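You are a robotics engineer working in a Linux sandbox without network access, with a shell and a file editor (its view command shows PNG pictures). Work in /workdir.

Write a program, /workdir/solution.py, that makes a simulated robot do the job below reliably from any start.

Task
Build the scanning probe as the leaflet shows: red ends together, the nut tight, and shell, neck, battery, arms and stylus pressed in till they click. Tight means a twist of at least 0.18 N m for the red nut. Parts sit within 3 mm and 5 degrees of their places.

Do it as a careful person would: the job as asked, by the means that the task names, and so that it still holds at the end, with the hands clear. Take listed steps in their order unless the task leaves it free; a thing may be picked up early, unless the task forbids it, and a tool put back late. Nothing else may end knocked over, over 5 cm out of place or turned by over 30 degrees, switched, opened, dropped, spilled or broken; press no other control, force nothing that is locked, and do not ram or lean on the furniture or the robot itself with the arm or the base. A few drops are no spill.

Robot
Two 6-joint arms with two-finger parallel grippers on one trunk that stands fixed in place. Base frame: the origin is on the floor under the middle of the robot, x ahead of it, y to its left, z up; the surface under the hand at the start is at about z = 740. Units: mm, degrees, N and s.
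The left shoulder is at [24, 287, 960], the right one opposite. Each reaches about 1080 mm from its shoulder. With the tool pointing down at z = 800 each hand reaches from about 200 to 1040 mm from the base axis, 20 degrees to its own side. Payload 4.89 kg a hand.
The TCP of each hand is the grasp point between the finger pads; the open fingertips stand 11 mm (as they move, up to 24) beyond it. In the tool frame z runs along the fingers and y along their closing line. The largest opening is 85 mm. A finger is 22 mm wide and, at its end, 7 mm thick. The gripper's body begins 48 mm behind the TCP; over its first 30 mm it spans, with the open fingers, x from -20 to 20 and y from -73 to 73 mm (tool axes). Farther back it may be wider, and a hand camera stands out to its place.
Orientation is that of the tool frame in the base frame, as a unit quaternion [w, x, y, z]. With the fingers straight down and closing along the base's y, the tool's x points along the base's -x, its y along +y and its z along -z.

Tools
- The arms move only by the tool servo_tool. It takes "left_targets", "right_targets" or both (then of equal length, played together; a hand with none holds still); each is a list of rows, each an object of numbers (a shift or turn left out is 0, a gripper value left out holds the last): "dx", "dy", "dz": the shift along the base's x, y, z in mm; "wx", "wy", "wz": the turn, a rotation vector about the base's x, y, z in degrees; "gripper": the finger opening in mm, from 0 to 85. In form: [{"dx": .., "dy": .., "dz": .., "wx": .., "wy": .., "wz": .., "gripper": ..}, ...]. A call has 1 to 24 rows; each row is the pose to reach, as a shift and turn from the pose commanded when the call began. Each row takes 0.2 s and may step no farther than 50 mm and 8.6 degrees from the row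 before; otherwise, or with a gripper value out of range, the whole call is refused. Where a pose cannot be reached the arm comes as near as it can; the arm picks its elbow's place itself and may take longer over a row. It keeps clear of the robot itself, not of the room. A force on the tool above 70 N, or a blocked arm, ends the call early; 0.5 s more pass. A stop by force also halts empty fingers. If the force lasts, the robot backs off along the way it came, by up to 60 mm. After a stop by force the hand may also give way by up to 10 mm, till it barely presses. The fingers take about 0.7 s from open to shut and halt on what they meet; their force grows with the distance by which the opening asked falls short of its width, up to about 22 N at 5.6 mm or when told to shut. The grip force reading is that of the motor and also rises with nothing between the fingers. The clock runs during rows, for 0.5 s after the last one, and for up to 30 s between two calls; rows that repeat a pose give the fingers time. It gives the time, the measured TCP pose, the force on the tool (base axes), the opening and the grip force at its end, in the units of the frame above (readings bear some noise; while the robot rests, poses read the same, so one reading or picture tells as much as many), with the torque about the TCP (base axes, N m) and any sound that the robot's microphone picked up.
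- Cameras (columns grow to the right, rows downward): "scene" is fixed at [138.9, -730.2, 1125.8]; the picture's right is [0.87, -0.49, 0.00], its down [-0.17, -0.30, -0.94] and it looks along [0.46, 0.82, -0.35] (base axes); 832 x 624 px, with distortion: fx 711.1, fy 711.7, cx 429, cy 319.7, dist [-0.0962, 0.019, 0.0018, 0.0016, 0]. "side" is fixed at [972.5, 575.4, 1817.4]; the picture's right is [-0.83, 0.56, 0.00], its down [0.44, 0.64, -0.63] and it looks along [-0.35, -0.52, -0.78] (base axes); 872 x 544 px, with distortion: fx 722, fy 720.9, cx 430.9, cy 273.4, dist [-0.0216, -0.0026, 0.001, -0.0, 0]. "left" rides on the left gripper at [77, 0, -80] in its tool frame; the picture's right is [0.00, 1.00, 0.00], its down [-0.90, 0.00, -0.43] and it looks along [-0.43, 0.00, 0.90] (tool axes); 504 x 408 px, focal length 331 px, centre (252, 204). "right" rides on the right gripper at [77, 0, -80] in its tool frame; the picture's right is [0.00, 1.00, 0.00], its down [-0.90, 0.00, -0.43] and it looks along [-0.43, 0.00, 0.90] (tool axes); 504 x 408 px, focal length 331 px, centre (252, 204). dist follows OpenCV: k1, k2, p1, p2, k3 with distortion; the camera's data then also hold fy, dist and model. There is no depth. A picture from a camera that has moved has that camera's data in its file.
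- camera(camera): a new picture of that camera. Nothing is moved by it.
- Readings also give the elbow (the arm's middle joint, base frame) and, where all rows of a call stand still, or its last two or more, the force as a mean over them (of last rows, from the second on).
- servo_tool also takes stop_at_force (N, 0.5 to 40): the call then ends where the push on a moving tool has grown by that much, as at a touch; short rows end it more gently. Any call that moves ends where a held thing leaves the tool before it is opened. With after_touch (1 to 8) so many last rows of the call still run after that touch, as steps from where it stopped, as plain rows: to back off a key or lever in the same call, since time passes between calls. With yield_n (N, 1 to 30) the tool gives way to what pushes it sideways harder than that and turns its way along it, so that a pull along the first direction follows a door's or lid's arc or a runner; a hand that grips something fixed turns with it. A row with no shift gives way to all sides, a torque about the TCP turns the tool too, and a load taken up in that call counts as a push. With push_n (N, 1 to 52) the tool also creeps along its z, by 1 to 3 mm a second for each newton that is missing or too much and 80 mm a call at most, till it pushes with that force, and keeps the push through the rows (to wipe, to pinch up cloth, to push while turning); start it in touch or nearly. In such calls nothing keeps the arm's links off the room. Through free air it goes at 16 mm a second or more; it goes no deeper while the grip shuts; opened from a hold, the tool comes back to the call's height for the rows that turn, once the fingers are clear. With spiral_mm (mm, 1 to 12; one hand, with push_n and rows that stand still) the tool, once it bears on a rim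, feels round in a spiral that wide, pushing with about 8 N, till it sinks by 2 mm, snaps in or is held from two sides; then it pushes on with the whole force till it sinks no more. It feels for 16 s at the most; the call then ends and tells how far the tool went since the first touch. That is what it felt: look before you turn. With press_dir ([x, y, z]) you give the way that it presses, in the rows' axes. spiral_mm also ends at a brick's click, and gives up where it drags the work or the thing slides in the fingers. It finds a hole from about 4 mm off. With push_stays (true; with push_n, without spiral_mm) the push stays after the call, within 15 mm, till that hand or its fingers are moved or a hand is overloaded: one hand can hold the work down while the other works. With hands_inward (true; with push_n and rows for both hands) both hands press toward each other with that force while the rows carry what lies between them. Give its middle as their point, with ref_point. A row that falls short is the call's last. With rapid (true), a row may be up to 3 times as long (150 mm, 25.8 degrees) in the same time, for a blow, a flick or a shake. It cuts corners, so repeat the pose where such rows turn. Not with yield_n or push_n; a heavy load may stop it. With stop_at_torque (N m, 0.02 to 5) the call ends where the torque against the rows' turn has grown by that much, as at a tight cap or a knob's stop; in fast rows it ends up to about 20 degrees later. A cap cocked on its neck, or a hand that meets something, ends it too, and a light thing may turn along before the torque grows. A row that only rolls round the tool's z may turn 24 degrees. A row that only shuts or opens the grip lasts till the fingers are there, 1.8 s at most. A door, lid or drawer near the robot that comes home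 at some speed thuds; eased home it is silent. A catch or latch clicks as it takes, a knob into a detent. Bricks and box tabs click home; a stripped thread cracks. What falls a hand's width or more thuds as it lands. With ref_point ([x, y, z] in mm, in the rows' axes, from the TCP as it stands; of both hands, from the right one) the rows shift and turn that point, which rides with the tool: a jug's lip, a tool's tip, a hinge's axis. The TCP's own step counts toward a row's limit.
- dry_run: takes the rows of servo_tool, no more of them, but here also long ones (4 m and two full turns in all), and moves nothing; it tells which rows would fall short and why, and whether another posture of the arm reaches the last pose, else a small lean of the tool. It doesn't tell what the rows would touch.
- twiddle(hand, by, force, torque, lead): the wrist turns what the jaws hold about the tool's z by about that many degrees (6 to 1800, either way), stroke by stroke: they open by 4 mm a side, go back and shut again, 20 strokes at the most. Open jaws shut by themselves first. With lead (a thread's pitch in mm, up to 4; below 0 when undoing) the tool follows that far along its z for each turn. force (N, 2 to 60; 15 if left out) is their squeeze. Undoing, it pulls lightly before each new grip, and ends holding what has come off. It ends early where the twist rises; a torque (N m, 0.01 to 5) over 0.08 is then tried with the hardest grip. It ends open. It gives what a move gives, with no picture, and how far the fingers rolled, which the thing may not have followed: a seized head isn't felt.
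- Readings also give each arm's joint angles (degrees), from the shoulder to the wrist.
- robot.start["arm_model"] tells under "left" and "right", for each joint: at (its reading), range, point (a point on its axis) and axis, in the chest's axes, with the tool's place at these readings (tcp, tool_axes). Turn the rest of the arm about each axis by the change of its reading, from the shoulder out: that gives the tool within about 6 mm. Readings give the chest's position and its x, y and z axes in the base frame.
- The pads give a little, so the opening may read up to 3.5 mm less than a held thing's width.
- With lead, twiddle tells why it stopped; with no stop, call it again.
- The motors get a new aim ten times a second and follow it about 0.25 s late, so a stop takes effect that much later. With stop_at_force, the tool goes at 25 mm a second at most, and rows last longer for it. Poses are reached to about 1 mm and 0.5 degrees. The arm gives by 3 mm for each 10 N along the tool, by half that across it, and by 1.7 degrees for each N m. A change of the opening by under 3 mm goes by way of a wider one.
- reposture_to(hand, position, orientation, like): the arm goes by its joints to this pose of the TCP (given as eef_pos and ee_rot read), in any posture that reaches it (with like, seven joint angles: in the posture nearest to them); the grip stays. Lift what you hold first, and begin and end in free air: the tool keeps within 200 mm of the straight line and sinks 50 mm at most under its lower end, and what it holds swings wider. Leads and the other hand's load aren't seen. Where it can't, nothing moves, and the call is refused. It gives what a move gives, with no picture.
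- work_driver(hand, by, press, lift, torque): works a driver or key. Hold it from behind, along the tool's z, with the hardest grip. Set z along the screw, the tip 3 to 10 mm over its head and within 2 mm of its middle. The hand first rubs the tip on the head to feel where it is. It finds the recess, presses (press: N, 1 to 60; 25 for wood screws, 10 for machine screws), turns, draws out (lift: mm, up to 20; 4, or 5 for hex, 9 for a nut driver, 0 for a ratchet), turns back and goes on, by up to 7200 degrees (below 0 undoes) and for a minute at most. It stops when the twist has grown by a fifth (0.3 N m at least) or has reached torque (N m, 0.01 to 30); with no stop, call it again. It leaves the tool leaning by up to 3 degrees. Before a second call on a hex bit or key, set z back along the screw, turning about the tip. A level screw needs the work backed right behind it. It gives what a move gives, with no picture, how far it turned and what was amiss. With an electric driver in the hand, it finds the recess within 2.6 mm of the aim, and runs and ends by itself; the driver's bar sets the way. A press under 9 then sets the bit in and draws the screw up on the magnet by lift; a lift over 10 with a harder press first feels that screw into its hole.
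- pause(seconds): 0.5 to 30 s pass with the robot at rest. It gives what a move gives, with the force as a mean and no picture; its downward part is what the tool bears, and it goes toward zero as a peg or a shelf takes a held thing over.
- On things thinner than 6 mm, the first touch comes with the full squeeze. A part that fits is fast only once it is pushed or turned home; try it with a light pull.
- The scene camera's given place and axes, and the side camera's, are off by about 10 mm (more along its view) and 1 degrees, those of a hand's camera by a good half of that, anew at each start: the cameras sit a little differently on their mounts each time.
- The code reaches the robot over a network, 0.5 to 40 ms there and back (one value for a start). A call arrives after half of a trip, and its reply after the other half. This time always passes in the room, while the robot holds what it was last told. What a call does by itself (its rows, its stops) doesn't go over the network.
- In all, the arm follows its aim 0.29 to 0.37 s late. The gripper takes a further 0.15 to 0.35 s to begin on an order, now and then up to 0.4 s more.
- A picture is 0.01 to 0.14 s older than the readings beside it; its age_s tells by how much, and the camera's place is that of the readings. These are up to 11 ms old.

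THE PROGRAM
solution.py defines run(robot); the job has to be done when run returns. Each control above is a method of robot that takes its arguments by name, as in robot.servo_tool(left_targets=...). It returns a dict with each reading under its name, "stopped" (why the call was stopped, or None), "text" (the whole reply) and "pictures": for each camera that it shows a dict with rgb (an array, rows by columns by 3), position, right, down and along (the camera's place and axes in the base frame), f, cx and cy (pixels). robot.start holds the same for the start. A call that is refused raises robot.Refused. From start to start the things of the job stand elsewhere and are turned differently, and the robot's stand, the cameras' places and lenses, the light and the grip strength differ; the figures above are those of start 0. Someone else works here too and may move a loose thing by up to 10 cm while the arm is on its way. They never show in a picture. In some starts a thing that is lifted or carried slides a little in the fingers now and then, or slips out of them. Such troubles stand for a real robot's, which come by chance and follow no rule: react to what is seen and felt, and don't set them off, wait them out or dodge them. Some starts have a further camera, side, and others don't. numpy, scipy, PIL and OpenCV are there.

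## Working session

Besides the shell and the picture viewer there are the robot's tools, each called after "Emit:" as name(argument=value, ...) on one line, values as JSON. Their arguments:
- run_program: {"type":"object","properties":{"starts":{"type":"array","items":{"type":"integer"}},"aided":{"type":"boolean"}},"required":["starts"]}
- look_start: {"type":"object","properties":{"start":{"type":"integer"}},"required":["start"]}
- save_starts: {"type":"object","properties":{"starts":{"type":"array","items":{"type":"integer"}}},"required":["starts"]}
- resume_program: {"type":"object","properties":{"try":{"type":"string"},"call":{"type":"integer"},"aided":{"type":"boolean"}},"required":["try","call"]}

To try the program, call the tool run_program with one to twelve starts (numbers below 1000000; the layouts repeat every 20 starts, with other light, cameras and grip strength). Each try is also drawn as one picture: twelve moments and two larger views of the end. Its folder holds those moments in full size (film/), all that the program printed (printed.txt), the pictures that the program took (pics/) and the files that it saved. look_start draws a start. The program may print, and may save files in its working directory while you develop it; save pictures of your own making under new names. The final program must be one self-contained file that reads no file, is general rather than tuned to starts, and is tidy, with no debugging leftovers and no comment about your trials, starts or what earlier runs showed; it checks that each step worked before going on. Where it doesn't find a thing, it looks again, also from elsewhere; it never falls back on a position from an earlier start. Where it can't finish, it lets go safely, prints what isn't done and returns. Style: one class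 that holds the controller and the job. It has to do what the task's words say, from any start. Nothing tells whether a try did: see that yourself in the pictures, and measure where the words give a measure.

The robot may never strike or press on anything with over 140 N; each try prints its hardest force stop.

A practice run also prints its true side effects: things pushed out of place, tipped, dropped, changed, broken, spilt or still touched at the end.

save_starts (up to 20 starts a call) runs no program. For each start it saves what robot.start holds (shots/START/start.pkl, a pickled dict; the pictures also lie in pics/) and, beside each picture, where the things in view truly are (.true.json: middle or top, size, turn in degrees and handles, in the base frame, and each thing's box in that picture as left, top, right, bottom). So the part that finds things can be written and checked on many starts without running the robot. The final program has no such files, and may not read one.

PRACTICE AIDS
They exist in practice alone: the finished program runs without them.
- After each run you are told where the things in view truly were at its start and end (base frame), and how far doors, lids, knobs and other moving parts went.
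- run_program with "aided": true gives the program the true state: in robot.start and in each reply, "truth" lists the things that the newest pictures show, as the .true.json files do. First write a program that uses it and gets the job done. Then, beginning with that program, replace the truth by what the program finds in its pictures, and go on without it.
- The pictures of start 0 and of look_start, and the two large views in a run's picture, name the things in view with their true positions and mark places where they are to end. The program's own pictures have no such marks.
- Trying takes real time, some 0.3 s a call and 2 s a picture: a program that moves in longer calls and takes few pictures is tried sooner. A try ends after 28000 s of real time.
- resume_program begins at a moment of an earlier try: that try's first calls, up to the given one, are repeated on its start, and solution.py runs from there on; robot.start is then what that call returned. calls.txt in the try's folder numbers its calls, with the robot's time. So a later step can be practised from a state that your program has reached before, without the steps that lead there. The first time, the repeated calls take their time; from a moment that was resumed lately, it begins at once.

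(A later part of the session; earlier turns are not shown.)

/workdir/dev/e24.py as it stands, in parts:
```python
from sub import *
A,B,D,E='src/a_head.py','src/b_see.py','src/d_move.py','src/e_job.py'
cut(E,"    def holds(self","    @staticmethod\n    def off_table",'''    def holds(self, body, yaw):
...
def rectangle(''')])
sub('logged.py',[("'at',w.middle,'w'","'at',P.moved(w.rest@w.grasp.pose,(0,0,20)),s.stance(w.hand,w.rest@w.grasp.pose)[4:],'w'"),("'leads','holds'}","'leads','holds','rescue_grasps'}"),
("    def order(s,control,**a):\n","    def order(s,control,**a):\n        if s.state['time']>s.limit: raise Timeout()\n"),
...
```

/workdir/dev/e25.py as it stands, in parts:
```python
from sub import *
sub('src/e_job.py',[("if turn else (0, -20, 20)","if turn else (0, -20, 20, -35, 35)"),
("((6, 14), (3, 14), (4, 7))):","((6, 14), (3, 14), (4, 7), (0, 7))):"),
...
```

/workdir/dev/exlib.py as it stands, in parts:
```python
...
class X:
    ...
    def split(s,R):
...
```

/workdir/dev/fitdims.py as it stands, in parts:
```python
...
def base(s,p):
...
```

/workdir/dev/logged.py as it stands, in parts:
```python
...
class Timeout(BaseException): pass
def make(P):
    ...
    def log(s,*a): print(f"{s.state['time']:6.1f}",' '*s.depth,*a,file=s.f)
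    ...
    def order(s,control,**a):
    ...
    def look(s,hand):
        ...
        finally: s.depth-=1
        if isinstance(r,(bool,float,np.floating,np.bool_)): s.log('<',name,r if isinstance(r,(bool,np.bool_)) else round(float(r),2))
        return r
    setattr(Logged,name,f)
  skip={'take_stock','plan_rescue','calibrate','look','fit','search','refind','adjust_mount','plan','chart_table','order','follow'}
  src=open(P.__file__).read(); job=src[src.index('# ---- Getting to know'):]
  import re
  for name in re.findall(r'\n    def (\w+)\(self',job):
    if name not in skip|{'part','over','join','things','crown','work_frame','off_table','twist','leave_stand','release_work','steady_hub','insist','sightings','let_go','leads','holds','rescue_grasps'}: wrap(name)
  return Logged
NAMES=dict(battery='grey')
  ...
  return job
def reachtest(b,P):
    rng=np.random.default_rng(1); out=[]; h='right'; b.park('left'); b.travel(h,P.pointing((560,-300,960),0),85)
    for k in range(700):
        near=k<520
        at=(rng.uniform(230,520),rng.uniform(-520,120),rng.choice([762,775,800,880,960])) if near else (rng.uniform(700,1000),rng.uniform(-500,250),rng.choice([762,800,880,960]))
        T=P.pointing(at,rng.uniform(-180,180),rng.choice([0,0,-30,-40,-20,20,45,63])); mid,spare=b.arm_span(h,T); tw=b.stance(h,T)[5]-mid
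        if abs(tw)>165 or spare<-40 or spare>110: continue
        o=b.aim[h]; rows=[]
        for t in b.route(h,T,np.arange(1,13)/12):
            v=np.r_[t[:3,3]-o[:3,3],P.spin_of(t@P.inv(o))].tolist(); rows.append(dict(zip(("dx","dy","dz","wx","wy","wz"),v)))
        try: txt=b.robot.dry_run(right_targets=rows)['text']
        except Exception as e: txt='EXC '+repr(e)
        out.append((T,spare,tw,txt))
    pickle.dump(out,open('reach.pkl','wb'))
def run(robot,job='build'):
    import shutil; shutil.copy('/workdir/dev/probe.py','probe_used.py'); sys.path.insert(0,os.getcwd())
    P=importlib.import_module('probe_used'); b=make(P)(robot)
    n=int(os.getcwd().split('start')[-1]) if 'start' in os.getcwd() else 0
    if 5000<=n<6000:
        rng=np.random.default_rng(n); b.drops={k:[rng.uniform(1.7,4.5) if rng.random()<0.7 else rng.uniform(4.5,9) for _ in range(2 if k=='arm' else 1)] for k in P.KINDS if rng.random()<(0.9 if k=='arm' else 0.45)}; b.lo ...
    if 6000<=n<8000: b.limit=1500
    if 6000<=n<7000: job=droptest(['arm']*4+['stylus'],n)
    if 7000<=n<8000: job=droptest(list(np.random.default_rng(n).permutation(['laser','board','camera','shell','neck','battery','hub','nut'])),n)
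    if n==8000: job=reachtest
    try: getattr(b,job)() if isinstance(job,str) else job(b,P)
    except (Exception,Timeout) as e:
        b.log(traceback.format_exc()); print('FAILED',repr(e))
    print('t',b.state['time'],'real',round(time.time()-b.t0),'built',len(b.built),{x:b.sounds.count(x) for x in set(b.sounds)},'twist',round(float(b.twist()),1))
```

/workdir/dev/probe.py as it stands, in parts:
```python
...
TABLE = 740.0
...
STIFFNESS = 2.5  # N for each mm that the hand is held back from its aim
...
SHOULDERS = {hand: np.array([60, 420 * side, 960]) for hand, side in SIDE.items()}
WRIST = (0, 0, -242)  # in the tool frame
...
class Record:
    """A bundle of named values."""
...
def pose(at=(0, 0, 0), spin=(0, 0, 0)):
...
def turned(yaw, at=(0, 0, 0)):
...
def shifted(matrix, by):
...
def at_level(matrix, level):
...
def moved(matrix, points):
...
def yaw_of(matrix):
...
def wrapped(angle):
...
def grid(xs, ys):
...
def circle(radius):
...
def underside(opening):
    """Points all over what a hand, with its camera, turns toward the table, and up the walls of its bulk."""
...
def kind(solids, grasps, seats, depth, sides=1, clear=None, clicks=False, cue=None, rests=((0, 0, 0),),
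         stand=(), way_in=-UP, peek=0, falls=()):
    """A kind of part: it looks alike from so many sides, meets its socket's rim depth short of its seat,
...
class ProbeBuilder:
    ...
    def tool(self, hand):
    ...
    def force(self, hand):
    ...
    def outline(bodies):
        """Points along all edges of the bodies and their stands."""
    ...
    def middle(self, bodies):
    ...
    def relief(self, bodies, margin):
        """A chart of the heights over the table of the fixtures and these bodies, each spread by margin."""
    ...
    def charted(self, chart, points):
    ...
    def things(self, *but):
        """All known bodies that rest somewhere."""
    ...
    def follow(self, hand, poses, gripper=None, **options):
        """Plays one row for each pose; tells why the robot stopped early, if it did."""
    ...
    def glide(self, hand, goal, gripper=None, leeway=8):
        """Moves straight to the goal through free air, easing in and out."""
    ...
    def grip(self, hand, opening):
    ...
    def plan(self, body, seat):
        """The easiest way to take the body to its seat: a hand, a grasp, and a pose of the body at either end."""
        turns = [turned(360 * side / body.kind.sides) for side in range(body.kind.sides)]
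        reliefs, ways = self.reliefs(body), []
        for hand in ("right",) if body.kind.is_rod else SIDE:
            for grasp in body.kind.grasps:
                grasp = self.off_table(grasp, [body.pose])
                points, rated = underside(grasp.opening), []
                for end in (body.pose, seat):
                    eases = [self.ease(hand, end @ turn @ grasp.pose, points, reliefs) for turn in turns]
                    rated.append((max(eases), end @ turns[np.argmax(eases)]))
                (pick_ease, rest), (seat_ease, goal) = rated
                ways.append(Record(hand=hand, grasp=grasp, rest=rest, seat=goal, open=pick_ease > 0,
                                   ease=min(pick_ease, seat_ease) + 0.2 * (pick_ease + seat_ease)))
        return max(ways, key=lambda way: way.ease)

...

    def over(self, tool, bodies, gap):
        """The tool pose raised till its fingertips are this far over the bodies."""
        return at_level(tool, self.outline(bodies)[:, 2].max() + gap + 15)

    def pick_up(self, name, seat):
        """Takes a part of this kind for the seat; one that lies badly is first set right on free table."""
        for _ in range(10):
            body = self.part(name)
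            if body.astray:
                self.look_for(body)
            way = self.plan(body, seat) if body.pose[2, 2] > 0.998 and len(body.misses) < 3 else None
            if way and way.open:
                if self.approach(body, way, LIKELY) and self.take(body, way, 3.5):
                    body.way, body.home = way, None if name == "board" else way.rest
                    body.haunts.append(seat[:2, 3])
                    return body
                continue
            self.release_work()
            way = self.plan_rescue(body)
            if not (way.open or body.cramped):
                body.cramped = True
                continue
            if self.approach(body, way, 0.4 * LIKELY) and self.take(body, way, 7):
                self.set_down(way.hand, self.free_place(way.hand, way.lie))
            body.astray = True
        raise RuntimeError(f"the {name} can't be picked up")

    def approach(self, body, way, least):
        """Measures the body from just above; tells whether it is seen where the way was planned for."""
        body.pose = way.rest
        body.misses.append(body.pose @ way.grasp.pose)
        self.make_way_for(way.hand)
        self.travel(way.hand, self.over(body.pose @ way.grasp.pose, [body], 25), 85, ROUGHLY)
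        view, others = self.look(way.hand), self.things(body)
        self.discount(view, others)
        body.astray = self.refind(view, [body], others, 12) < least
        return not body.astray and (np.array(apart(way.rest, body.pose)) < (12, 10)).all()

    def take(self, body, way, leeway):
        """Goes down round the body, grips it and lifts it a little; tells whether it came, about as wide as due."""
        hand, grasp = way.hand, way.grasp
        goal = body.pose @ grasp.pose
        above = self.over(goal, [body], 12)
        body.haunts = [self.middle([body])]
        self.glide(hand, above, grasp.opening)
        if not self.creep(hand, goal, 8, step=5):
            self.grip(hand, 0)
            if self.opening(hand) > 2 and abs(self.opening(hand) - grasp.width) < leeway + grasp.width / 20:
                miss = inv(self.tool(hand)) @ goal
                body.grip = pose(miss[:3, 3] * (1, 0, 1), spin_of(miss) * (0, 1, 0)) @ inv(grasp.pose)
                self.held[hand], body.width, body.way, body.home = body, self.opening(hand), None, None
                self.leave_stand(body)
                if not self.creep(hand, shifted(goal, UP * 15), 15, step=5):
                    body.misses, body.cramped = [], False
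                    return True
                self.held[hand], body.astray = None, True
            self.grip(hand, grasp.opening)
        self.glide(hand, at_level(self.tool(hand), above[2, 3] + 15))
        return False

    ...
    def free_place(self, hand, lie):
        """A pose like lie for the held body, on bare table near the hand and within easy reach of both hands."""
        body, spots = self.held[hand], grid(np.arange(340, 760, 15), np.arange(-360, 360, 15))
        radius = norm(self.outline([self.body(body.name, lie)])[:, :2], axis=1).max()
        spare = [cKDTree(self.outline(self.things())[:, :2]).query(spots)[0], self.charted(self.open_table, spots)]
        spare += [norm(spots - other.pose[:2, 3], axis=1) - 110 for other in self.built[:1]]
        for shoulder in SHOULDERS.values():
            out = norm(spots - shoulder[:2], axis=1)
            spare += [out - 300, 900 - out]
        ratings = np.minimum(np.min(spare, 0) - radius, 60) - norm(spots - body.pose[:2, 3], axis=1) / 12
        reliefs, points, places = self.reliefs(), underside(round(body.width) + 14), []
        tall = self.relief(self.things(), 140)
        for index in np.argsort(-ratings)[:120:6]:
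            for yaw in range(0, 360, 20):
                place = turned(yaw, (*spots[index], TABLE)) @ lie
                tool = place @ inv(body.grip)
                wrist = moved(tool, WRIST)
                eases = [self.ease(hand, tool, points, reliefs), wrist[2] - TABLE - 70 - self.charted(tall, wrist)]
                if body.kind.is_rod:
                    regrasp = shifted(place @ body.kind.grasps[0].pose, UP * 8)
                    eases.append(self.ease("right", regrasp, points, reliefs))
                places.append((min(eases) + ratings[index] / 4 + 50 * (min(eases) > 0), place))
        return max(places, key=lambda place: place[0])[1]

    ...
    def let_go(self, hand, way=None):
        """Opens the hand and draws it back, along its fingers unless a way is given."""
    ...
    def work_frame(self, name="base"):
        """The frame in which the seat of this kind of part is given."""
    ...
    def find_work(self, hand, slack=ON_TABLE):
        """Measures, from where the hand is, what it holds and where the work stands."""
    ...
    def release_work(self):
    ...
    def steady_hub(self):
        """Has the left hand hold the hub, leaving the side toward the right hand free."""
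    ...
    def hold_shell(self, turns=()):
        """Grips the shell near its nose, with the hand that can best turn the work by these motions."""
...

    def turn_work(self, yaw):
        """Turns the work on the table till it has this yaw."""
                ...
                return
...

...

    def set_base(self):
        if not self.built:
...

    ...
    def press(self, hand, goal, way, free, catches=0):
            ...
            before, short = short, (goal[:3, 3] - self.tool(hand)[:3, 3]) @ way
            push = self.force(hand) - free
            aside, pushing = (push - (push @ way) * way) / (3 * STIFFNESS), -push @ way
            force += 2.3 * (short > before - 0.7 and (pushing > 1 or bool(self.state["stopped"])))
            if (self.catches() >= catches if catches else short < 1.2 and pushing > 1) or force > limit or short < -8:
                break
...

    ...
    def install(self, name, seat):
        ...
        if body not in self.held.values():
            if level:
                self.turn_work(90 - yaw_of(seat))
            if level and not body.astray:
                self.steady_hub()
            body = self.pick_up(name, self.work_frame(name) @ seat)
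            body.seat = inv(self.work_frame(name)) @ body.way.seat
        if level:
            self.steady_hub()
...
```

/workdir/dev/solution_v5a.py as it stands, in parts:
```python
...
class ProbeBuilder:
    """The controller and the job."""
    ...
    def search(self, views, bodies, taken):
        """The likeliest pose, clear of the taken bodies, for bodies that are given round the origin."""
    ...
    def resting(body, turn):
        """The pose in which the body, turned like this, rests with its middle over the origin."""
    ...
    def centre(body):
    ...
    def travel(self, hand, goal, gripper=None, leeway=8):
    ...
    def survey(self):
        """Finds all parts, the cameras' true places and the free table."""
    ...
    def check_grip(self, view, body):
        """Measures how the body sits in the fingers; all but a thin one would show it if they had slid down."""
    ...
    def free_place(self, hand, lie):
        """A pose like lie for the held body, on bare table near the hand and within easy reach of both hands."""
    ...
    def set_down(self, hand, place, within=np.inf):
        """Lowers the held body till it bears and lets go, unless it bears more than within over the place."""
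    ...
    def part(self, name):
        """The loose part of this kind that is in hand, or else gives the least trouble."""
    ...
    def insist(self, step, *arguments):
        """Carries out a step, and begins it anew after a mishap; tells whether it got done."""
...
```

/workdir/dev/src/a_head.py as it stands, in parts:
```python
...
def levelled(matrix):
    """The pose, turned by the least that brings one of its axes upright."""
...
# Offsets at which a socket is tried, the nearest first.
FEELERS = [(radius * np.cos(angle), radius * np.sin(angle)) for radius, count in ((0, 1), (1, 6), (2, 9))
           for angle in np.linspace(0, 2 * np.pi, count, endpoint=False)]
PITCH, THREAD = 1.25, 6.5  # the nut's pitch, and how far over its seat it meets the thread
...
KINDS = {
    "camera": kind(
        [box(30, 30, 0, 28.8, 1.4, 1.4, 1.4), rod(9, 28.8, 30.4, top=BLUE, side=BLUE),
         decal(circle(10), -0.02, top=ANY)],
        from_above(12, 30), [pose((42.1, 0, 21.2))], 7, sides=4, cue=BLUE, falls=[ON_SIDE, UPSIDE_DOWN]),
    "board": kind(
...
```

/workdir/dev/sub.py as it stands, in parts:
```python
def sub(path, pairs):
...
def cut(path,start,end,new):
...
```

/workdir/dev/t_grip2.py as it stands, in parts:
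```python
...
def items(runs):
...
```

```bash
cd /workdir/runs; for r in 024_start150 024_start151 024_start152 024_start153 025_start5013 025_start5012; do echo == $r; awk '/> insert right stylus/{on=1} on{print} /< sits/{on=0}' $r/log.txt | grep -v "LOOK\|> check\|> find\|fit .* \(base\|hub\)\|proud" | sed 's/  */ /g; s/T \[[^]]*\]//' | cut -c1-200 | tail -13 | head -10; done; awk '$1+0>=2045 && $1+0<=2062' 025_start5010/log.txt | sed 's/  */ /g; s/T \[[^]]*\]//' | cut -c1-220
```

```text
== 024_start150
 912.6 . r [421.6 76.8 801.5] [ -0.1 -39.5 90.8] n5 gNone err [-0. 0.7 0.1] 0.3 F [-0.1 -0.2 -0.1]  w 15.9 force=6.0
 914.4 . r [421.1 83.7 801.1] [ -0.3 -39.7 90.8] n6 gNone err [-0.4 1.1 -0.3] 0.3 F [ 1.2 -0.3 2.4]  w 15.9 force=6.0
 914.4 > press right 8
 916.2 . r [421.5 89. 801.4] [ 0. -39.5 90.9] n6 gNone err [-0.1 -0.2 -0.3] 0.3 F [-2.3 -1.9 1.1]  w 15.9 force=6.9 heard: snap
 917.3 . r [421.4 89. 801.4] [ -0.2 -39.5 90.9] n2 gNone err [ 0.2 0.5 -0.6] 0.2 F [-0.9 -0.9 0.8]  w 15.9 
 917.3 < press -0.29
 917.3 < insert True
 918.5 . r [421.4 89. 801.4] [ -0.2 -39.5 90.9] n1 g27.9 err [ 0.2 0.5 -0.6] 0.2 F [-0.2 0.1 0.1]  w 28.3 
 920.1 . r [422.3 47.2 852.3] [ -0.2 -39.5 90.9] n5 gNone err [0.6 0.2 0.4] 0.2 F [-0.9 -0.2 -0.8]  w 28.3 
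 920.1 > sits right stylus 3.5
== 024_start151
 902.9 . r [418.9 -30.2 803.7] [ -0.1 -39.9 90.9] n6 gNone err [-0.5 -0.7 0.8] 0.2 F [-0.1 0.1 -0.4]  w 15.9 force=6.0
 904.7 . r [418.6 -23.1 803.5] [ -0.1 -39.9 90.9] n6 gNone err [-0.7 -0.1 0.6] 0.2 F [ 0.3 0.3 -0.8]  w 15.9 force=6.0
 904.7 > press right 8
 906.1 . r [418.7 -19.1 802.7] [ -0. -39.6 90.9] n6 gNone err [-0.5 -3.9 -0.1] 0.4 F [ 0.6 2.5 -3.1]  w 15.9 force=7.2 heard: snap stopped in row 4 (right hand): FORCE now lies on the row's line, as f
 907.1 . r [419.3 -19.4 802.9] [ 0. -39.5 90.9] n2 gNone err [ 0.5 -1.3 0.7] 0.2 F [-1.8 -2. -4. ]  w 15.9 
 907.1 < press 2.18
 907.1 < insert True
 908.7 . r [419.2 -19.4 802.9] [ 0.1 -39.6 91. ] n1 g27.9 err [ 0.4 -1.3 0.7] 0.2 F [-0.1 -0.2 -0.4]  w 27.7 
 910.3 . r [418.7 -60.5 851.9] [ 0.1 -39.6 91. ] n5 gNone err [-0.7 -0.9 -0.3] 0.2 F [-0.6 0.3 0.2]  w 27.7 
 910.3 > sits right stylus 3.5
== 024_start152
 836.2 . r [630.6 38.9 803. ] [ -0.2 -40. 90.6] n6 gNone err [0.2 0.3 0.5] 0.2 F [-0. 0.3 -0.2]  w 16.0 force=6.0
 838.0 . r [630.2 44.9 802.4] [ -0.2 -40. 90.6] n6 gNone err [-0.1 -0.2 -0.1] 0.2 F [-1. 0. -0.5]  w 16.0 force=6.0
 838.0 > press right 8
 839.5 . r [630.2 49.1 802.4] [ -0.1 -39.9 90.8] n6 gNone err [ 0.1 -3.7 -0. ] 0.2 F [-1.2 0.6 -0.3]  w 16.0 force=6.7 heard: snap stopped in row 5 (right hand): FORCE now lies on the row's line, as f
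 840.5 . r [630.2 49.1 802.4] [ -0.1 -39.9 90.8] n2 gNone err [ 0.2 -0.1 0. ] 0.0 F [ 0.3 -0.6 0.5]  w 16.0 
 840.5 < press 2.09
 840.5 < insert True
 841.7 . r [630.2 49.1 802.4] [ -0.1 -39.9 90.8] n1 g28.0 err [ 0.2 -0.1 0. ] 0.0 F [-0.2 0.1 0. ]  w 28.2 
 843.3 . r [631.2 7.2 852. ] [ -0.2 -39.8 90.7] n5 gNone err [ 0.8 -0.3 -0.3] 0.2 F [ 0.5 -0.4 0.4]  w 28.2 
 843.3 > sits right stylus 3.5
== 024_start153
 929.9 . r [494.7 -23.9 802.9] [ -0.1 -39.7 91.7] n5 gNone err [-0.2 0.5 -0.3] 0.2 F [-0.1 0. -0.4]  w 16.0 force=6.0
 931.8 . r [494.9 -18.2 802.3] [ -0.1 -39.9 91.6] n6 gNone err [ 0.1 -0.3 -0.9] 0.3 F [-0.7 -0.1 1.1]  w 16.0 force=6.0
 931.8 > press right 8
 934.0 . r [494.7 -12.4 803.3] [ -0.1 -39.3 91.5] n6 gNone err [ 0.1 -2.5 -0.1] 0.5 F [-1.4 -5.6 0.1]  w 16.0 force=6.9 heard: snap stopped in row 6 (right hand): FORCE now lies on the row's line, as 
 935.0 . r [494.7 -12.5 803.3] [ -0.2 -39.6 91.6] n2 gNone err [ 0.2 2.1 -0.1] 0.3 F [ 0.3 5.8 -1.2]  w 16.0 
 935.0 < press 0.64
 935.0 < insert True
 936.8 . r [494.7 -12.5 803.3] [ -0.2 -39.6 91.6] n1 g28.0 err [ 0.2 2.1 -0.1] 0.3 F [0. 0.2 0.2]  w 29.0 
 938.5 . r [495.5 -55.2 853.9] [ -0.2 -39.6 91.6] n5 gNone err [0. 0.6 0.2] 0.3 F [ 0.8 -0.2 0.2]  w 29.0 
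 938.5 > sits right stylus 3.5
== 025_start5013
1430.2 . r [490.8 -31.3 802.4] [ 0.3 -39.7 90.2] n5 gNone err [-0.1 -0.2 -0.3] 0.3 F [-0.2 0.1 -0.2]  w 15.7 force=6.0
1432.0 . r [490.5 -24.1 803.3] [ 0.3 -39.7 90.2] n6 gNone err [-0.4 0.5 0.6] 0.3 F [ 0.7 -0.2 -0.7]  w 15.7 force=6.0
1432.0 > press right 8
1433.6 . r [491. -19.5 803.2] [ 0.3 -39.4 90.3] n6 gNone err [ 0.1 -2.1 0.6] 0.4 F [-0.4 -0.6 -0.5]  w 15.7 force=6.7 heard: snap stopped in row 5 (right hand): FORCE now lies on the row's line, as fa
1434.7 . r [491. -19.5 803.2] [ 0.3 -39.4 90.3] n2 gNone err [0. 0.3 0. ] 0.0 F [-0.9 -0.9 0.4]  w 15.7 
1434.7 < press 1.04
1434.7 < insert True
1435.9 . r [491. -19.5 803.2] [ 0.3 -39.4 90.3] n1 g27.7 err [0. 0.3 0. ] 0.0 F [-0.2 -0.1 -0.2]  w 27.3 
1437.5 . r [491.8 -61.9 853.5] [ 0.3 -39.4 90.3] n5 gNone err [ 0.3 -0.8 0.1] 0.0 F [0.3 0.1 0.1]  w 27.3 
1437.5 > sits right stylus 3.5
== 025_start5012
2130.2 . r [630.8 46.7 803.4] [ -0. -39.3 90.5] n1 g0 err [ 0.1 -0.8 0.9] 0.0 F [-0.1 -0.1 -0. ]  w 15.9 
2130.2 > press right 8
2131.4 . r [630.8 49.7 804.2] [ -0. -39.3 90.5] n5 gNone err [ 0.2 -3.8 1.7] 0.0 F [0.9 0.5 1.9]  w 15.9 force=6.9 heard: snap stopped in row 4 (right hand): FORCE now lies on the row's line, as far a
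2132.4 . r [630.8 49.7 804.3] [ -0. -39.3 90.5] n2 gNone err [-0.1 -0.2 -0.3] 0.0 F [0.2 1. 2.7]  w 15.9 
2132.4 < press 1.41
2132.4 < press_anew 1.41
2132.4 < insert True
2133.6 . r [630.8 49.6 803.3] [ -0. -39.3 90.5] n1 g27.9 err [-0.1 -0.3 -1.3] 0.0 F [-0.1 -0. 1.1]  w 27.5 
2135.2 . r [630.6 7.7 854.9] [ -0. -39.3 90.5] n5 gNone err [-0.7 -1. 0. ] 0.0 F [-0.5 -1.1 -1. ]  w 27.5 
2135.2 > sits right stylus 3.5
2045.1 . r [421.2 -26.7 802.2] [ 0. -39.5 90.4] n5 gNone err [ 0.8 1.6 -0.1] 0.1 F [ 0.5 -0.6 0. ]  w 16.1 
2045.1 > insert right stylus
2047.0 . r [419.6 63.4 801.8] [ 0. -39.5 90.4] n6 gNone err [-0.1 1.7 -0.5] 0.1 F [ 0.7 -0.5 0.4]  w 16.1 
2047.0 > find_work right
2047.0 TRUTH probe stylus [420. 60. 780.] -179.0 tilt 90
2047.0 LOOK 226 right shell [418.0, 190.0, 782.0] -89.0 neck [418.0, 230.0, 849.0] 91.0 hub [417.0, 229.0, 874.0] -90.0 nut [417.0, 230.0, 893.0] -155.0
2047.0 > check_grip stylus
2047.0 fit 226 stylus 1 0.82 [419.2 99.1 779.8] y90.6 d [-0.1 0. -0.1] [-0.1 0.1 0.2]
2047.0 fit 226 base 7 0.55 [418.2 197.1 740. ] y-89.5 d [-0.3 -0.5 -0. ] [0. 0. 0.]
2047.0 fit 226 hub 6 0.00 [417.9 229.4 863.6] y90.2 d [0. 0. 0.] [-0. -0. 0.]
2047.0 > feel_in right 9.6
2049.1 . r [420.1 72.4 801. ] [ 0. -39.5 90.4] n5 gNone err [ 0.8 -0.7 -1.3] 0.2 F [-0.2 0. -0.1]  w 16.1 force=6.0
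2050.8 . r [419.9 76.6 801.8] [ -0. -39.7 90.5] n6 gNone err [ 0.6 -3. -0.5] 0.2 F [-2.8 -5.8 1.7]  w 16.1 force=6.0 stopped in row 6 (right hand): FORCE now lies on the row's line, as far along as the tool got
2052.1 . r [418.5 72.5 802.5] [ 0.4 -39.2 90.3] n3 gNone err [ 0.2 -0.6 0.2] 0.5 F [-0.3 0.3 -0. ]  w 16.1 force=6.0
2053.9 . r [419. 79.8 802.4] [ 0.3 -39.2 90.2] n6 gNone err [0.7 0.2 0.1] 0.4 F [ 2. 0.1 -0.2]  w 16.1 force=6.0
2053.9 > press right 8
2055.7 . r [418.7 84.9 802.3] [ 0.2 -39. 90.3] n6 gNone err [ 0.2 -2.2 0.1] 0.6 F [ 1.2 -7. 0.4]  w 16.1 force=6.8 heard: snap stopped in row 6 (right hand): FORCE now lies on the row's line, as far along as the tool got
2056.7 . r [419.2 81.4 802.4] [ 0.3 -39.1 90.3] n2 gNone err [ 0.2 -0.6 0. ] 0.1 F [-0.9 -0.2 -0.1]  w 16.1 heard: pop
2056.7 < press 0.83
2056.7 > press_anew right 8
2058.4 . r [419.3 81.4 802.4] [ 0.3 -39.1 90.3] n1 g21.1 err [ 0.3 -0.6 0. ] 0.1 F [ 0.1 0.1 -0.2]  w 21.3 
2059.9 . r [419.6 77.9 802.5] [ 0.3 -39.1 90.3] n4 gNone err [ 0.6 -0.6 0.1] 0.1 F [-0.2 -0.1 0.1]  w 21.7 force=7.0
2061.4 . r [418.6 76.7 802.6] [ 0.3 -38.8 90.2] n1 g0 err [-0.4 -1.8 0.2] 0.2 F [ 0.2 -0.6 0.3]  w 0.1 
2061.4 ! press_anew RuntimeError('the stylus has slipped')
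2061.4 ! insert RuntimeError('the stylus has slipped')
2061.4 ! install RuntimeError('the stylus has slipped')
2061.4 > recover 
```

```bash
cd /workdir/dev; cp -r src src_v5b; cat > e26.py <<'E'
from sub import *
p='src/e_job.py'
sub(p,[
# press
("""        push = self.force(hand) - free
        self.follow(hand, [shifted(self.aim[hand], (push + (push @ way) * way) / (2 * STIFFNESS))] * 2)
        return short
""","""        if not self.state["stopped"]:
            self.follow(hand, [pose(self.tool(hand)[:3, 3] - self.aim[hand][:3, 3]) @ self.aim[hand]] * 2)
        return short
"""),
# plan keeps the turn
("""                    rated.append((max(eases), end @ turns[np.argmax(eases)]))
                (pick_ease, rest), (seat_ease, goal) = rated
                ways.append(Record(hand=hand, grasp=grasp, rest=rest, seat=goal, open=pick_ease > 0,
                                   ease=min(pick_ease, seat_ease) + 0.2 * (pick_ease + seat_ease)))
""","""                    rated.append((max(eases), turns[np.argmax(eases)]))
                (pick_ease, pick_turn), (seat_ease, turn) = rated
                ways.append(Record(hand=hand, grasp=grasp, rest=body.pose @ pick_turn, seat=seat @ turn, turn=turn,
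                                   open=pick_ease > 0, ease=min(pick_ease, seat_ease) + 0.2 * (pick_ease + seat_ease)))
"""),
('''    def over(self, tool, bodies, gap):
        """The tool pose raised till its fingertips are this far over the bodies."""
        return at_level(tool, self.outline(bodies)[:, 2].max() + gap + 15)
''','''    def over(self, tool, opening, body, gap):
        """The tool pose raised till its fingertips are this far over the body and the hand is clear of all else."""
        points = moved(tool, underside(opening))
        rise = (TABLE + 3 + self.charted(self.relief(self.things(body), 3), points) - points[:, 2]).max()
        return at_level(tool, max(self.outline([body])[:, 2].max() + gap + 15, tool[2, 3] + rise))

    def from_work(self, points):
        """How near the points come to the middle of the work, seen from above."""
        return min((norm(points[:, :2] - base.pose[:2, 3], axis=1).min() for base in self.built[:1]), default=np.inf)
'''),
("""            if way and way.open:
                if self.approach""","""            if way and way.open:
                if body.kind.is_rod and self.from_work(moved(way.rest @ way.grasp.pose, [(0, 0, 0), WRIST])) > 150:
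                    self.steady_hub()
                else:
                    self.release_work()
                if self.approach"""),
("""                body.cramped = True
                continue
""","""                body.cramped = True
                if self.from_work(self.outline([body])) < 130 and any(other.name == "shell" for other in self.built):
                    self.make_room()
                    raise RuntimeError(f"the {name} lay too near the probe")
                continue
"""),
("self.over(body.pose @ way.grasp.pose, [body], 25)","self.over(body.pose @ way.grasp.pose, 85, body, 25)"),
("""        above = self.over(goal, [body], 12)
        body.haunts = [self.middle([body])]
        self.glide(hand, above, grasp.opening)
""","""        above = self.over(goal, grasp.opening, body, 12)
        body.haunts = [self.middle([body])]
        self.grip(hand, grasp.opening)
        self.glide(hand, above)
"""),
("""norm(spots - other.pose[:2, 3], axis=1) - 110 for other in self.built[:1]]""","""norm(spots - base.pose[:2, 3], axis=1) - 110 - 40 * body.kind.is_rod for base in self.built[:1]]"""),
("""            if level:
                self.turn_work(90 - yaw_of(seat))
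            if level and not body.astray:
                self.steady_hub()
            body = self.pick_up(name, self.work_frame(name) @ seat)
            body.seat = inv(self.work_frame(name)) @ body.way.seat
""","""            if level:
                self.turn_work(90 - yaw_of(seat))
            body = self.pick_up(name, self.work_frame(name) @ seat)
            body.seat = seat @ body.way.turn
"""),
])
cut(p,"    def turn_work(self, yaw):","    def set_base(self):",'''    def slide_work(self, shift, turn):
        """Slides the work on the table by a shift and a turn, both in its own frame."""
        phases = np.linspace(0, np.pi, int(max(abs(turn), norm(shift)) / 4.8) + 4)[1:]
        motions = [turned(share * turn, share * np.array(shift)) for share in (1 - np.cos(phases)) / 2]
        hand = self.hold_shell(motions)
        frame, start = self.work_frame(), self.aim[hand]
        for body in self.loose:
            body.astray = body.astray or self.from_work(self.outline([body])) < 90
        self.follow(hand, [frame @ motion @ inv(frame) @ start for motion in motions])
        for body in self.built:
            body.pose = self.aim[hand] @ inv(start) @ body.pose
        self.let_go(hand)
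        self.find_work(hand)

    def turn_work(self, yaw):
        """Turns the work on the table till it has this yaw."""
        for _ in range(4):
            turn = wrapped(yaw - yaw_of(self.work_frame()))
            if abs(turn) < 15:
                return
            self.slide_work((0, 0, 0), np.clip(turn, -100, 100))
        raise RuntimeError("the probe can't be turned")

    def make_room(self):
        """Slides the work a hand's width toward free table."""
        frame, steps = self.work_frame(), circle(95)
        ratings = sum(self.rate_sites(frame[:2, 3] + share * steps, yaw_of(frame), self.built) for share in (0.5, 1))
        self.slide_work((*steps[ratings.argmax()] @ frame[:2, :2], 0), 0)

    # ---- Putting together ----

    def rate_sites(self, spots, yaw, work):
        """Rates spots for the work by the room round it and by how easily both hands reach it."""
        parts = cKDTree(self.outline(self.things(*work))[:, :2])
        room = [parts.query(spots + step * turned(yaw)[:2, 0])[0] - 60 for step in (-45, -15, 15, 45)]
        spare = [self.charted(self.open_table, spots) - 100, 150 - self.charted(self.relief([], 110), spots)]
        for body in self.loose:
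            if body.kind.is_rod and body.stand:
                lane = np.linspace(body.pose[:2, 3], body.pose[:2, 3] - (220, 0), 12)
                spare.append(cKDTree(lane).query(spots)[0] - 150)
        for shoulder in SHOULDERS.values():
            out = norm(spots - shoulder[:2], axis=1)
            spare += [out - 380, 850 - out]
        return np.minimum(np.min(spare + room, 0), 45) + np.minimum(np.min(spare, 0), 60) / 10

    def choose_site(self, base):
        """The best pose for the base, with its nose toward the right hand if there is room for that."""
        spots, sites = grid(np.arange(320, 700, 10), np.arange(-200, 260, 10)), []
        for yaw in (270, 240, 210, 180):
            ratings = self.rate_sites(spots, yaw, [base])
            sites.append((ratings.max() + 12 * (yaw == 270), turned(yaw, (*spots[ratings.argmax()], TABLE))))
        return max(sites, key=lambda site: site[0])[1]

''')
sub('logged.py',[("'holds','rescue_grasps'}","'holds','rescue_grasps','from_work','rate_sites'}")])
E
cat sub.py; python3 e26.py; sh mk.sh; grep -n "def set_base" -B4 src/e_job.py; python3 -c "import probe"; python3 -m pyflakes probe.py
```

```text
def sub(path, pairs):
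    s=open(path).read()
    for a,b in pairs:
        assert s.count(a)==1,(path,a,s.count(a))
        s=s.replace(a,b)
    open(path,'w').write(s)
def cut(path,start,end,new):
    s=open(path).read(); assert s.count(start)==1,(start,s.count(start)); i=s.index(start); j=s.index(end,i+len(start)) if end else len(s)
    open(path,'w').write(s[:i]+new+s[j:])
489-            ratings = self.rate_sites(spots, yaw, [base])
490-            sites.append((ratings.max() + 12 * (yaw == 270), turned(yaw, (*spots[ratings.argmax()], TABLE))))
491-        return max(sites, key=lambda site: site[0])[1]
492-
493:    def set_base(self):
python3.13: No module named pyflakes
```

```bash
cd /workdir/dev; cat > t_off.py <<'E'
"""t_off.py RUN... : where each part truly went in, relative to the first aim (tool frame)"""
import sys,glob,re,numpy as np
np.set_printoptions(precision=1,suppress=True)
res={}
for d in sorted(sum((glob.glob(f'/workdir/runs/{r}*') for r in sys.argv[1:]),[])):
    first=None; on=False
    for l in open(d+'/log.txt'):
        if m:=re.search(r'> insert (\w+) (\w+)',l): hand,name=m[1],m[2]
        if '> feel_in' in l: on=True; first=None; n=0; continue
        m=re.search(r' \. [lr]  \[([^\]]*)\] \[([^\]]*)\] n\d+ g\S+ err \[([^\]]*)\]',l)
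        if on and m:
            p,a,e=(np.array(x.split(),float) for x in m.groups()); n+=1
            if first is None: first=p-e
            last=p; yaw=a[2]
        if '> press ' in l and on: nf=n
        if '< insert' in l:
            on=False
            if 'True' in l:
                c,s=np.cos(np.radians(yaw)),np.sin(np.radians(yaw)); v=last-first
                res.setdefault(name,[]).append((d[-4:],hand[0],round(yaw),nf//2,np.array([c*v[0]+s*v[1],-s*v[0]+c*v[1],v[2]])))
for k,v in res.items():
    A=np.array([x[-1] for x in v]); print(k,len(v),'mean',A.mean(0),'sd',A.std(0),'feelers',[x[3] for x in v])
    if k in ('neck',): [print('   ',*x) for x in v]
E
python3 t_off.py 024 025 017
```

```text
laser 16 mean [-0.2  0.2 -9.6] sd [0.4 0.5 0.5] feelers [2, 2, 1, 1, 1, 2, 2, 3, 1, 2, 1, 1, 1, 1, 1, 1]
board 16 mean [  0.    0.1 -12. ] sd [0.4 0.4 0.6] feelers [1, 1, 1, 5, 1, 1, 1, 1, 1, 1, 1, 1, 3, 1, 1, 1]
camera 16 mean [-0.  -0.1 -9.6] sd [0.6 0.5 0.6] feelers [1, 15, 1, 2, 1, 1, 1, 1, 1, 2, 1, 1, 4, 1, 1, 1]
shell 15 mean [-0.1 -0.  -8.1] sd [0.5 0.7 0.5] feelers [1, 6, 1, 1, 2, 1, 2, 1, 1, 1, 1, 1, 1, 1, 1]
neck 14 mean [ -0.2  -0.3 -10.5] sd [0.2 0.3 0.9] feelers [1, 6, 1, 1, 1, 1, 7, 3, 1, 5, 1, 2, 1, 1]
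    t142 l 0 1 [ -0.1   0.1 -10.8]
    t143 l -1 6 [ -0.6  -0.3 -10.1]
    t144 l 0 1 [ -0.1  -0.2 -10.8]
    t145 r 60 1 [  0.2  -0.2 -10.3]
    5007 l 0 1 [ -0.3  -0.5 -11.3]
    5008 l 0 1 [ -0.4  -0.4 -10.8]
    t150 l 0 7 [-0.2  0.4 -7.6]
    t151 r 0 3 [ -0.2  -0.6 -10.8]
    t152 l -1 1 [ -0.1  -0.6 -10.9]
    t153 l 0 5 [ -0.6  -0.8 -10.8]
    5010 l 0 1 [-0.2 -0.2 -9.2]
    5011 r 88 2 [  0.3   0.  -11.3]
    5012 l 0 1 [ -0.2  -0.5 -11.1]
    5013 l 0 1 [ -0.2   0.2 -10.6]
battery 13 mean [ 0.   0.3 -8.8] sd [0.2 0.3 0.4] feelers [1, 1, 1, 1, 3, 1, 1, 2, 1, 2, 1, 1, 1]
hub 13 mean [ -0.1  -0.1 -22.7] sd [0.4 0.3 0.5] feelers [1, 1, 1, 1, 1, 1, 1, 1, 1, 7, 1, 1, 1]
nut 13 mean [  0.    0.1 -10.3] sd [0.3 0.3 0.2] feelers [1, 1, 1, 1, 1, 1, 1, 1, 1, 1, 1, 1, 1]
arm 52 mean [14.8 -0.   0.4] sd [0.6 0.5 0.3] feelers [1, 1, 1, 1, 1, 1, 1, 1, 1, 1, 1, 1, 1, 3, 1, 1, 2, 5, 1, 1, 2, 1, 4, 1, 1, 1, 1, 1, 1, 2, 1, 1, 3, 1, 1, 1, 2, 3, 2, 3, 1, 1, 1, 1, 2, 1, 1, 1, 1, 1, 1, 3]
stylus 12 mean [11.  -0.2  0.2] sd [1.6 0.3 0.5] feelers [3, 1, 1, 1, 1, 1, 1, 1, 1, 1, 3, 1]
```

```bash
cd /workdir/dev; cat > e27.py <<'E'
from sub import *
sub('src/a_head.py',[("""FEELERS = [(radius * np.cos(angle), radius * np.sin(angle)) for radius, count in ((0, 1), (1, 6), (2, 9))
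""","""FEELERS = [(radius * np.cos(angle), radius * np.sin(angle)) for radius, count in ((0, 2), (0.9, 6), (0, 1), (1.8, 9))
""")])
sub('logged.py',[("def reachtest(b,P):","""def neartest(names,seed):
  def job(b,P):
    rng=np.random.default_rng(seed); b.survey(); b.insist(b.set_base); b.insist(b.install,'shell',P.KINDS['shell'].seats[0]); res=[]; todo=set()
    def trial(name,seat):
        body=b.part(name)
        if body not in b.held.values(): body=b.pick_up(name,b.work_frame()@seat)
        h=body.way.hand
        if name in todo:
            todo.discard(name); rod=body.kind.is_rod
            at=b.work_frame()@P.pose((rng.uniform(-60,70),rng.choice([-1,1])*rng.uniform(30,45),85 if rod else 75))
            T=P.pose(at[:3,3]-b.centre(body))@b.aim[h]; T=P.at_level(T,T[2,3]+b.centre(body)[2]-b.outline([body])[:,2].min())
            b.travel(h,T); b.log('DROP',name); b.order('servo_tool',**{h+'_targets':[{'gripper':body.width+9}]}); b.order('pause',seconds=0.7); b.grip(h,0)
        b.travel(h,P.shifted(b.aim[h],(0,0,40)))
        v=b.look(h); b.check_grip(v,body); mid=b.centre(body)
        ts=[t for t in b.truth if NAMES.get(body.name,body.name) in t['name'] and 'carton' not in t['name']]
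        t=min(ts,key=lambda t:np.linalg.norm(t['centre']-mid)); b.log('RESULT',body.name,np.array(t['centre'])-mid,'tilt',t['tilt'],'yaw',t['yaw'],round(P.yaw_of(body.pose)))
        res.append(f"{body.name}:{np.linalg.norm(t['centre']-mid):.0f}/{t['tilt']}")
        keep=body.pose; body.pose=P.pose((750,-350,800)); place=b.free_place(h,b.resting(body,P.levelled(keep))); body.pose=keep
        b.set_down(h,place); b.loose=[o for o in b.loose if o is not body]; b.stands.append(body)
    P.ProbeBuilder.steady_hub=lambda s:None
    for name in names:
        todo.add(name); seat=P.turned(180,(100,0,134)) if P.KINDS[name].is_rod else P.KINDS[name].seats[0]
        b.log('TRIAL',name); t0=b.state['time']
        ok=b.insist(trial,name,seat); b.log('TRIAL END',name,ok,round(b.state['time']-t0))
        if not ok: res.append(name+':FAIL'); break
    print(*res)
  return job
def reachtest(b,P):"""),
("    if n==8000: job=reachtest","    if n==8000: job=reachtest\n    if 9000<=n<10000: b.limit=1600; job=neartest(list(np.random.default_rng(n).permutation(['arm','arm','stylus','neck','battery','hub','nut'])),n)")])
E
python3 e27.py; sh mk.sh; python3 -c "import logged, probe"
```

```text
(no output)
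```

Emit:
run_program(starts=[9004,9005,9016,9017], aided=true)

```text
start 9004: the program ran to its end; ended at 1603 s after 390 calls; force stops 0; side effects: none; picture: runs/026_start9004/film.png
truly, at the start (base frame, mm): scanner base middle [599.0, -40.0, 755.0], turned 74.0 degrees; laser module middle [681.0, -18.0, 755.0], turned 52.0 degrees; camera module middle [453.0, -116.0, 755.0], turned -98.0 degrees; circuit board middle [540.0, 152.0, 759.0], turned -90.0 degrees; target hub middle [540.0, -282.0, 751.0], turned -53.0 degrees; scanner shell middle [663.0, 190.0, 765.0], turned 151.0 degrees; scanner neck middle [730.0, 34.0, 790.0], turned -154.0 degrees; grey battery middle [425.0, 112.0, 753.0], turned -95.0 degrees; red nut middle [414.0, -28.0, 748.0], turned -35.0 degrees; probe stylus middle [534.0, -386.0, 764.0], turned -90.0 degrees; target arm middle [652.0, -205.0, 763.0], turned -90.0 degrees; target arm middle [652.0, -255.0, 763.0], turned -90.0 degrees; target arm middle [652.0, -306.0, 763.0], turned -90.0 degrees; target arm middle [652.0, -356.0, 763.0], turned -90.0 degrees; scanner leaflet middle [901.0, 7.0, 873.0], turned -98.0 degrees; battery carton middle [830.0, 330.0, 770.0], turned -84.0 degrees
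truly, at the end (base frame, mm): scanner base middle [590.0, -9.0, 755.0], turned -90.0 degrees; laser module middle [681.0, -18.0, 755.0], turned 52.0 degrees; camera module middle [453.0, -116.0, 755.0], turned -98.0 degrees; circuit board middle [540.0, 152.0, 759.0], turned -90.0 degrees; target hub middle [540.0, -282.0, 751.0], turned -53.0 degrees; scanner shell middle [663.0, 190.0, 765.0], turned 151.0 degrees; scanner neck middle [730.0, 34.0, 790.0], turned -154.0 degrees; grey battery middle [425.0, 112.0, 753.0], turned -95.0 degrees; red nut middle [414.0, -28.0, 748.0], turned -35.0 degrees; probe stylus middle [534.0, -386.0, 764.0], turned -90.0 degrees; target arm middle [652.0, -205.0, 763.0], turned -90.0 degrees; target arm middle [652.0, -255.0, 763.0], turned -90.0 degrees; target arm middle [652.0, -306.0, 763.0], turned -90.0 degrees; target arm middle [652.0, -356.0, 763.0], turned -90.0 degrees
Mishap: the shell can't be found.
Mishap: the shell can't be found.
FAILED Timeout()
t 1602.6 real 1900 built 1 {} twist 0.0

start 9005: the program ran to its end; ended at 480 s after 250 calls; force stops 0; side effects: none; picture: runs/026_start9005/film.png
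truly, at the start (base frame, mm): scanner base middle [458.0, 180.0, 755.0], turned -61.0 degrees; laser module middle [559.0, 59.0, 755.0], turned -174.0 degrees; camera module middle [354.0, 213.0, 755.0], turned -80.0 degrees; circuit board middle [540.0, 302.0, 759.0], turned -90.0 degrees; target hub middle [558.0, -70.0, 751.0], turned 102.0 degrees; scanner shell middle [716.0, 296.0, 765.0], turned 15.0 degrees; scanner neck middle [652.0, -316.0, 790.0], turned -132.0 degrees; grey battery middle [643.0, 119.0, 753.0], turned -107.0 degrees; red nut middle [739.0, 134.0, 748.0], turned 129.0 degrees; probe stylus middle [534.0, -236.0, 764.0], turned -90.0 degrees; target arm middle [652.0, -55.0, 763.0], turned -90.0 degrees; target arm middle [652.0, -105.0, 763.0], turned -90.0 degrees; target arm middle [652.0, -156.0, 763.0], turned -90.0 degrees; target arm middle [652.0, -206.0, 763.0], turned -90.0 degrees; module carton middle [850.0, -370.0, 770.0], turned -95.0 degrees; scanner leaflet middle [878.0, -56.0, 873.0], turned -91.0 degrees
truly, at the end (base frame, mm): scanner base middle [459.0, 140.0, 755.0], turned -120.0 degrees; laser module middle [559.0, 59.0, 755.0], turned -174.0 degrees; camera module middle [352.0, 213.0, 755.0], turned -75.0 degrees; circuit board middle [540.0, 302.0, 759.0], turned -90.0 degrees; target hub middle [558.0, -70.0, 751.0], turned 102.0 degrees; scanner shell middle [455.0, 133.0, 782.0], turned -120.0 degrees; scanner neck middle [367.0, 265.0, 754.0], turned -127.0 degrees; grey battery middle [643.0, 119.0, 753.0], turned -107.0 degrees; red nut middle [739.0, 134.0, 748.0], turned 129.0 degrees; probe stylus middle [534.0, -236.0, 764.0], turned -90.0 degrees; target arm middle [652.0, -55.0, 763.0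], turned -90.0 degrees; target arm middle [652.0, -105.0, 763.0], turned -90.0 degrees; target arm middle [652.0, -156.0, 763.0], turned -90.0 degrees; target arm middle [652.0, -206.0, 763.0], turned -90.0 degrees
Mishap: the neck has slipped.
Mishap: the right hand can't reach [339. 286. 796.].
Mishap: the right hand can't reach [352. 277. 796.].
Mishap: the right hand can't reach [331. 292. 796.].
Mishap: the right hand can't reach [322. 298. 796.].
Mishap: the right hand can't reach [346. 281. 796.].
Mishap: the right hand can't reach [339. 286. 796.].
neck:FAIL
t 479.6 real 494 built 2 {'snap': 1} twist 0.0

start 9016: the program ran to its end; ended at 1603 s after 537 calls; force stops 0; side effects: none; picture: runs/026_start9016/film.png
truly, at the start (base frame, mm): scanner base middle [636.0, 178.0, 755.0], turned -170.0 degrees; laser module middle [768.0, 37.0, 755.0], turned 141.0 degrees; camera module middle [714.0, 20.0, 755.0], turned -22.0 degrees; circuit board middle [590.0, 302.0, 759.0], turned -90.0 degrees; target hub middle [583.0, -353.0, 751.0], turned -140.0 degrees; scanner shell middle [619.0, 411.0, 765.0], turned 3.0 degrees; scanner neck middle [536.0, -1.0, 790.0], turned -107.0 degrees; grey battery middle [685.0, 303.0, 753.0], turned 96.0 degrees; red nut middle [645.0, 17.0, 748.0], turned -101.0 degrees; probe stylus middle [584.0, -236.0, 764.0], turned -90.0 degrees; target arm middle [702.0, -55.0, 763.0], turned -90.0 degrees; target arm middle [702.0, -105.0, 763.0], turned -90.0 degrees; target arm middle [702.0, -156.0, 763.0], turned -90.0 degrees; target arm middle [702.0, -206.0, 763.0], turned -90.0 degrees
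truly, at the end (base frame, mm): scanner base middle [439.0, 129.0, 755.0], turned -90.0 degrees; laser module middle [768.0, 37.0, 755.0], turned 141.0 degrees; camera module middle [714.0, 20.0, 755.0], turned -22.0 degrees; circuit board middle [590.0, 302.0, 759.0], turned -90.0 degrees; target hub middle [583.0, -353.0, 751.0], turned -140.0 degrees; scanner shell middle [439.0, 121.0, 782.0], turned -90.0 degrees; scanner neck middle [118.0, 157.0, 60.0], turned -151.0 degrees; grey battery middle [685.0, 303.0, 753.0], turned 96.0 degrees; red nut middle [645.0, 17.0, 748.0], turned -101.0 degrees; probe stylus middle [584.0, -236.0, 764.0], turned -90.0 degrees; target arm middle [702.0, -55.0, 763.0], turned -90.0 degrees; target arm middle [702.0, -105.0, 763.0], turned -90.0 degrees; target arm middle [702.0, -156.0, 763.0], turned -90.0 degrees; target arm middle [702.0, -206.0, 763.0], turned -90.0 degrees; scanner leaflet middle [933.0, 79.0, 873.0], turned -88.0 degrees; battery carton middle [880.0, 480.0, 770.0], turned -84.0 degrees
Mishap: the neck has slipped.
Mishap: the neck can't be found.
Mishap: the neck can't be found.
FAILED Timeout()
t 1602.5 real 1828 built 2 {'snap': 1, 'thud': 1} twist 0.0

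start 9017: the program ran to its end; ended at 1610 s after 534 calls; force stops 0; side effects: sc neck on the floor; picture: runs/026_start9017/film.png
truly, at the start (base frame, mm): scanner base middle [563.0, 97.0, 755.0], turned -77.0 degrees; laser module middle [626.0, 369.0, 755.0], turned 24.0 degrees; camera module middle [758.0, 210.0, 755.0], turned 119.0 degrees; circuit board middle [640.0, 302.0, 759.0], turned -90.0 degrees; target hub middle [596.0, -85.0, 751.0], turned 73.0 degrees; scanner shell middle [510.0, 287.0, 765.0], turned 108.0 degrees; scanner neck middle [695.0, 67.0, 790.0], turned -83.0 degrees; grey battery middle [804.0, 97.0, 753.0], turned 94.0 degrees; red nut middle [639.0, 72.0, 748.0], turned 97.0 degrees; probe stylus middle [634.0, -236.0, 764.0], turned -90.0 degrees; target arm middle [752.0, -54.0, 763.0], turned -90.0 degrees; target arm middle [752.0, -104.0, 763.0], turned -90.0 degrees; target arm middle [752.0, -156.0, 763.0], turned -90.0 degrees; target arm middle [752.0, -206.0, 763.0], turned -90.0 degrees
truly, at the end (base frame, mm): scanner base middle [460.0, 80.0, 755.0], turned -90.0 degrees; laser module middle [626.0, 369.0, 755.0], turned 24.0 degrees; camera module middle [758.0, 210.0, 755.0], turned 119.0 degrees; circuit board middle [640.0, 302.0, 759.0], turned -90.0 degrees; target hub middle [596.0, -85.0, 751.0], turned 73.0 degrees; scanner shell middle [460.0, 72.0, 782.0], turned -90.0 degrees; scanner neck middle [229.0, -196.0, 14.0], turned 151.0 degrees; grey battery middle [804.0, 97.0, 753.0], turned 94.0 degrees; red nut middle [639.0, 72.0, 748.0], turned 97.0 degrees; probe stylus middle [634.0, -236.0, 764.0], turned -90.0 degrees; target arm middle [752.0, -54.0, 763.0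], turned -90.0 degrees; target arm middle [752.0, -104.0, 763.0], turned -90.0 degrees; target arm middle [752.0, -156.0, 763.0], turned -90.0 degrees; target arm middle [752.0, -206.0, 763.0], turned -90.0 degrees
Mishap: the neck has slipped.
Mishap: the neck can't be found.
Mishap: the neck can't be found.
FAILED Timeout()
t 1609.6 real 1644 built 2 {'thud': 1, 'snap': 1} twist 0.0
```

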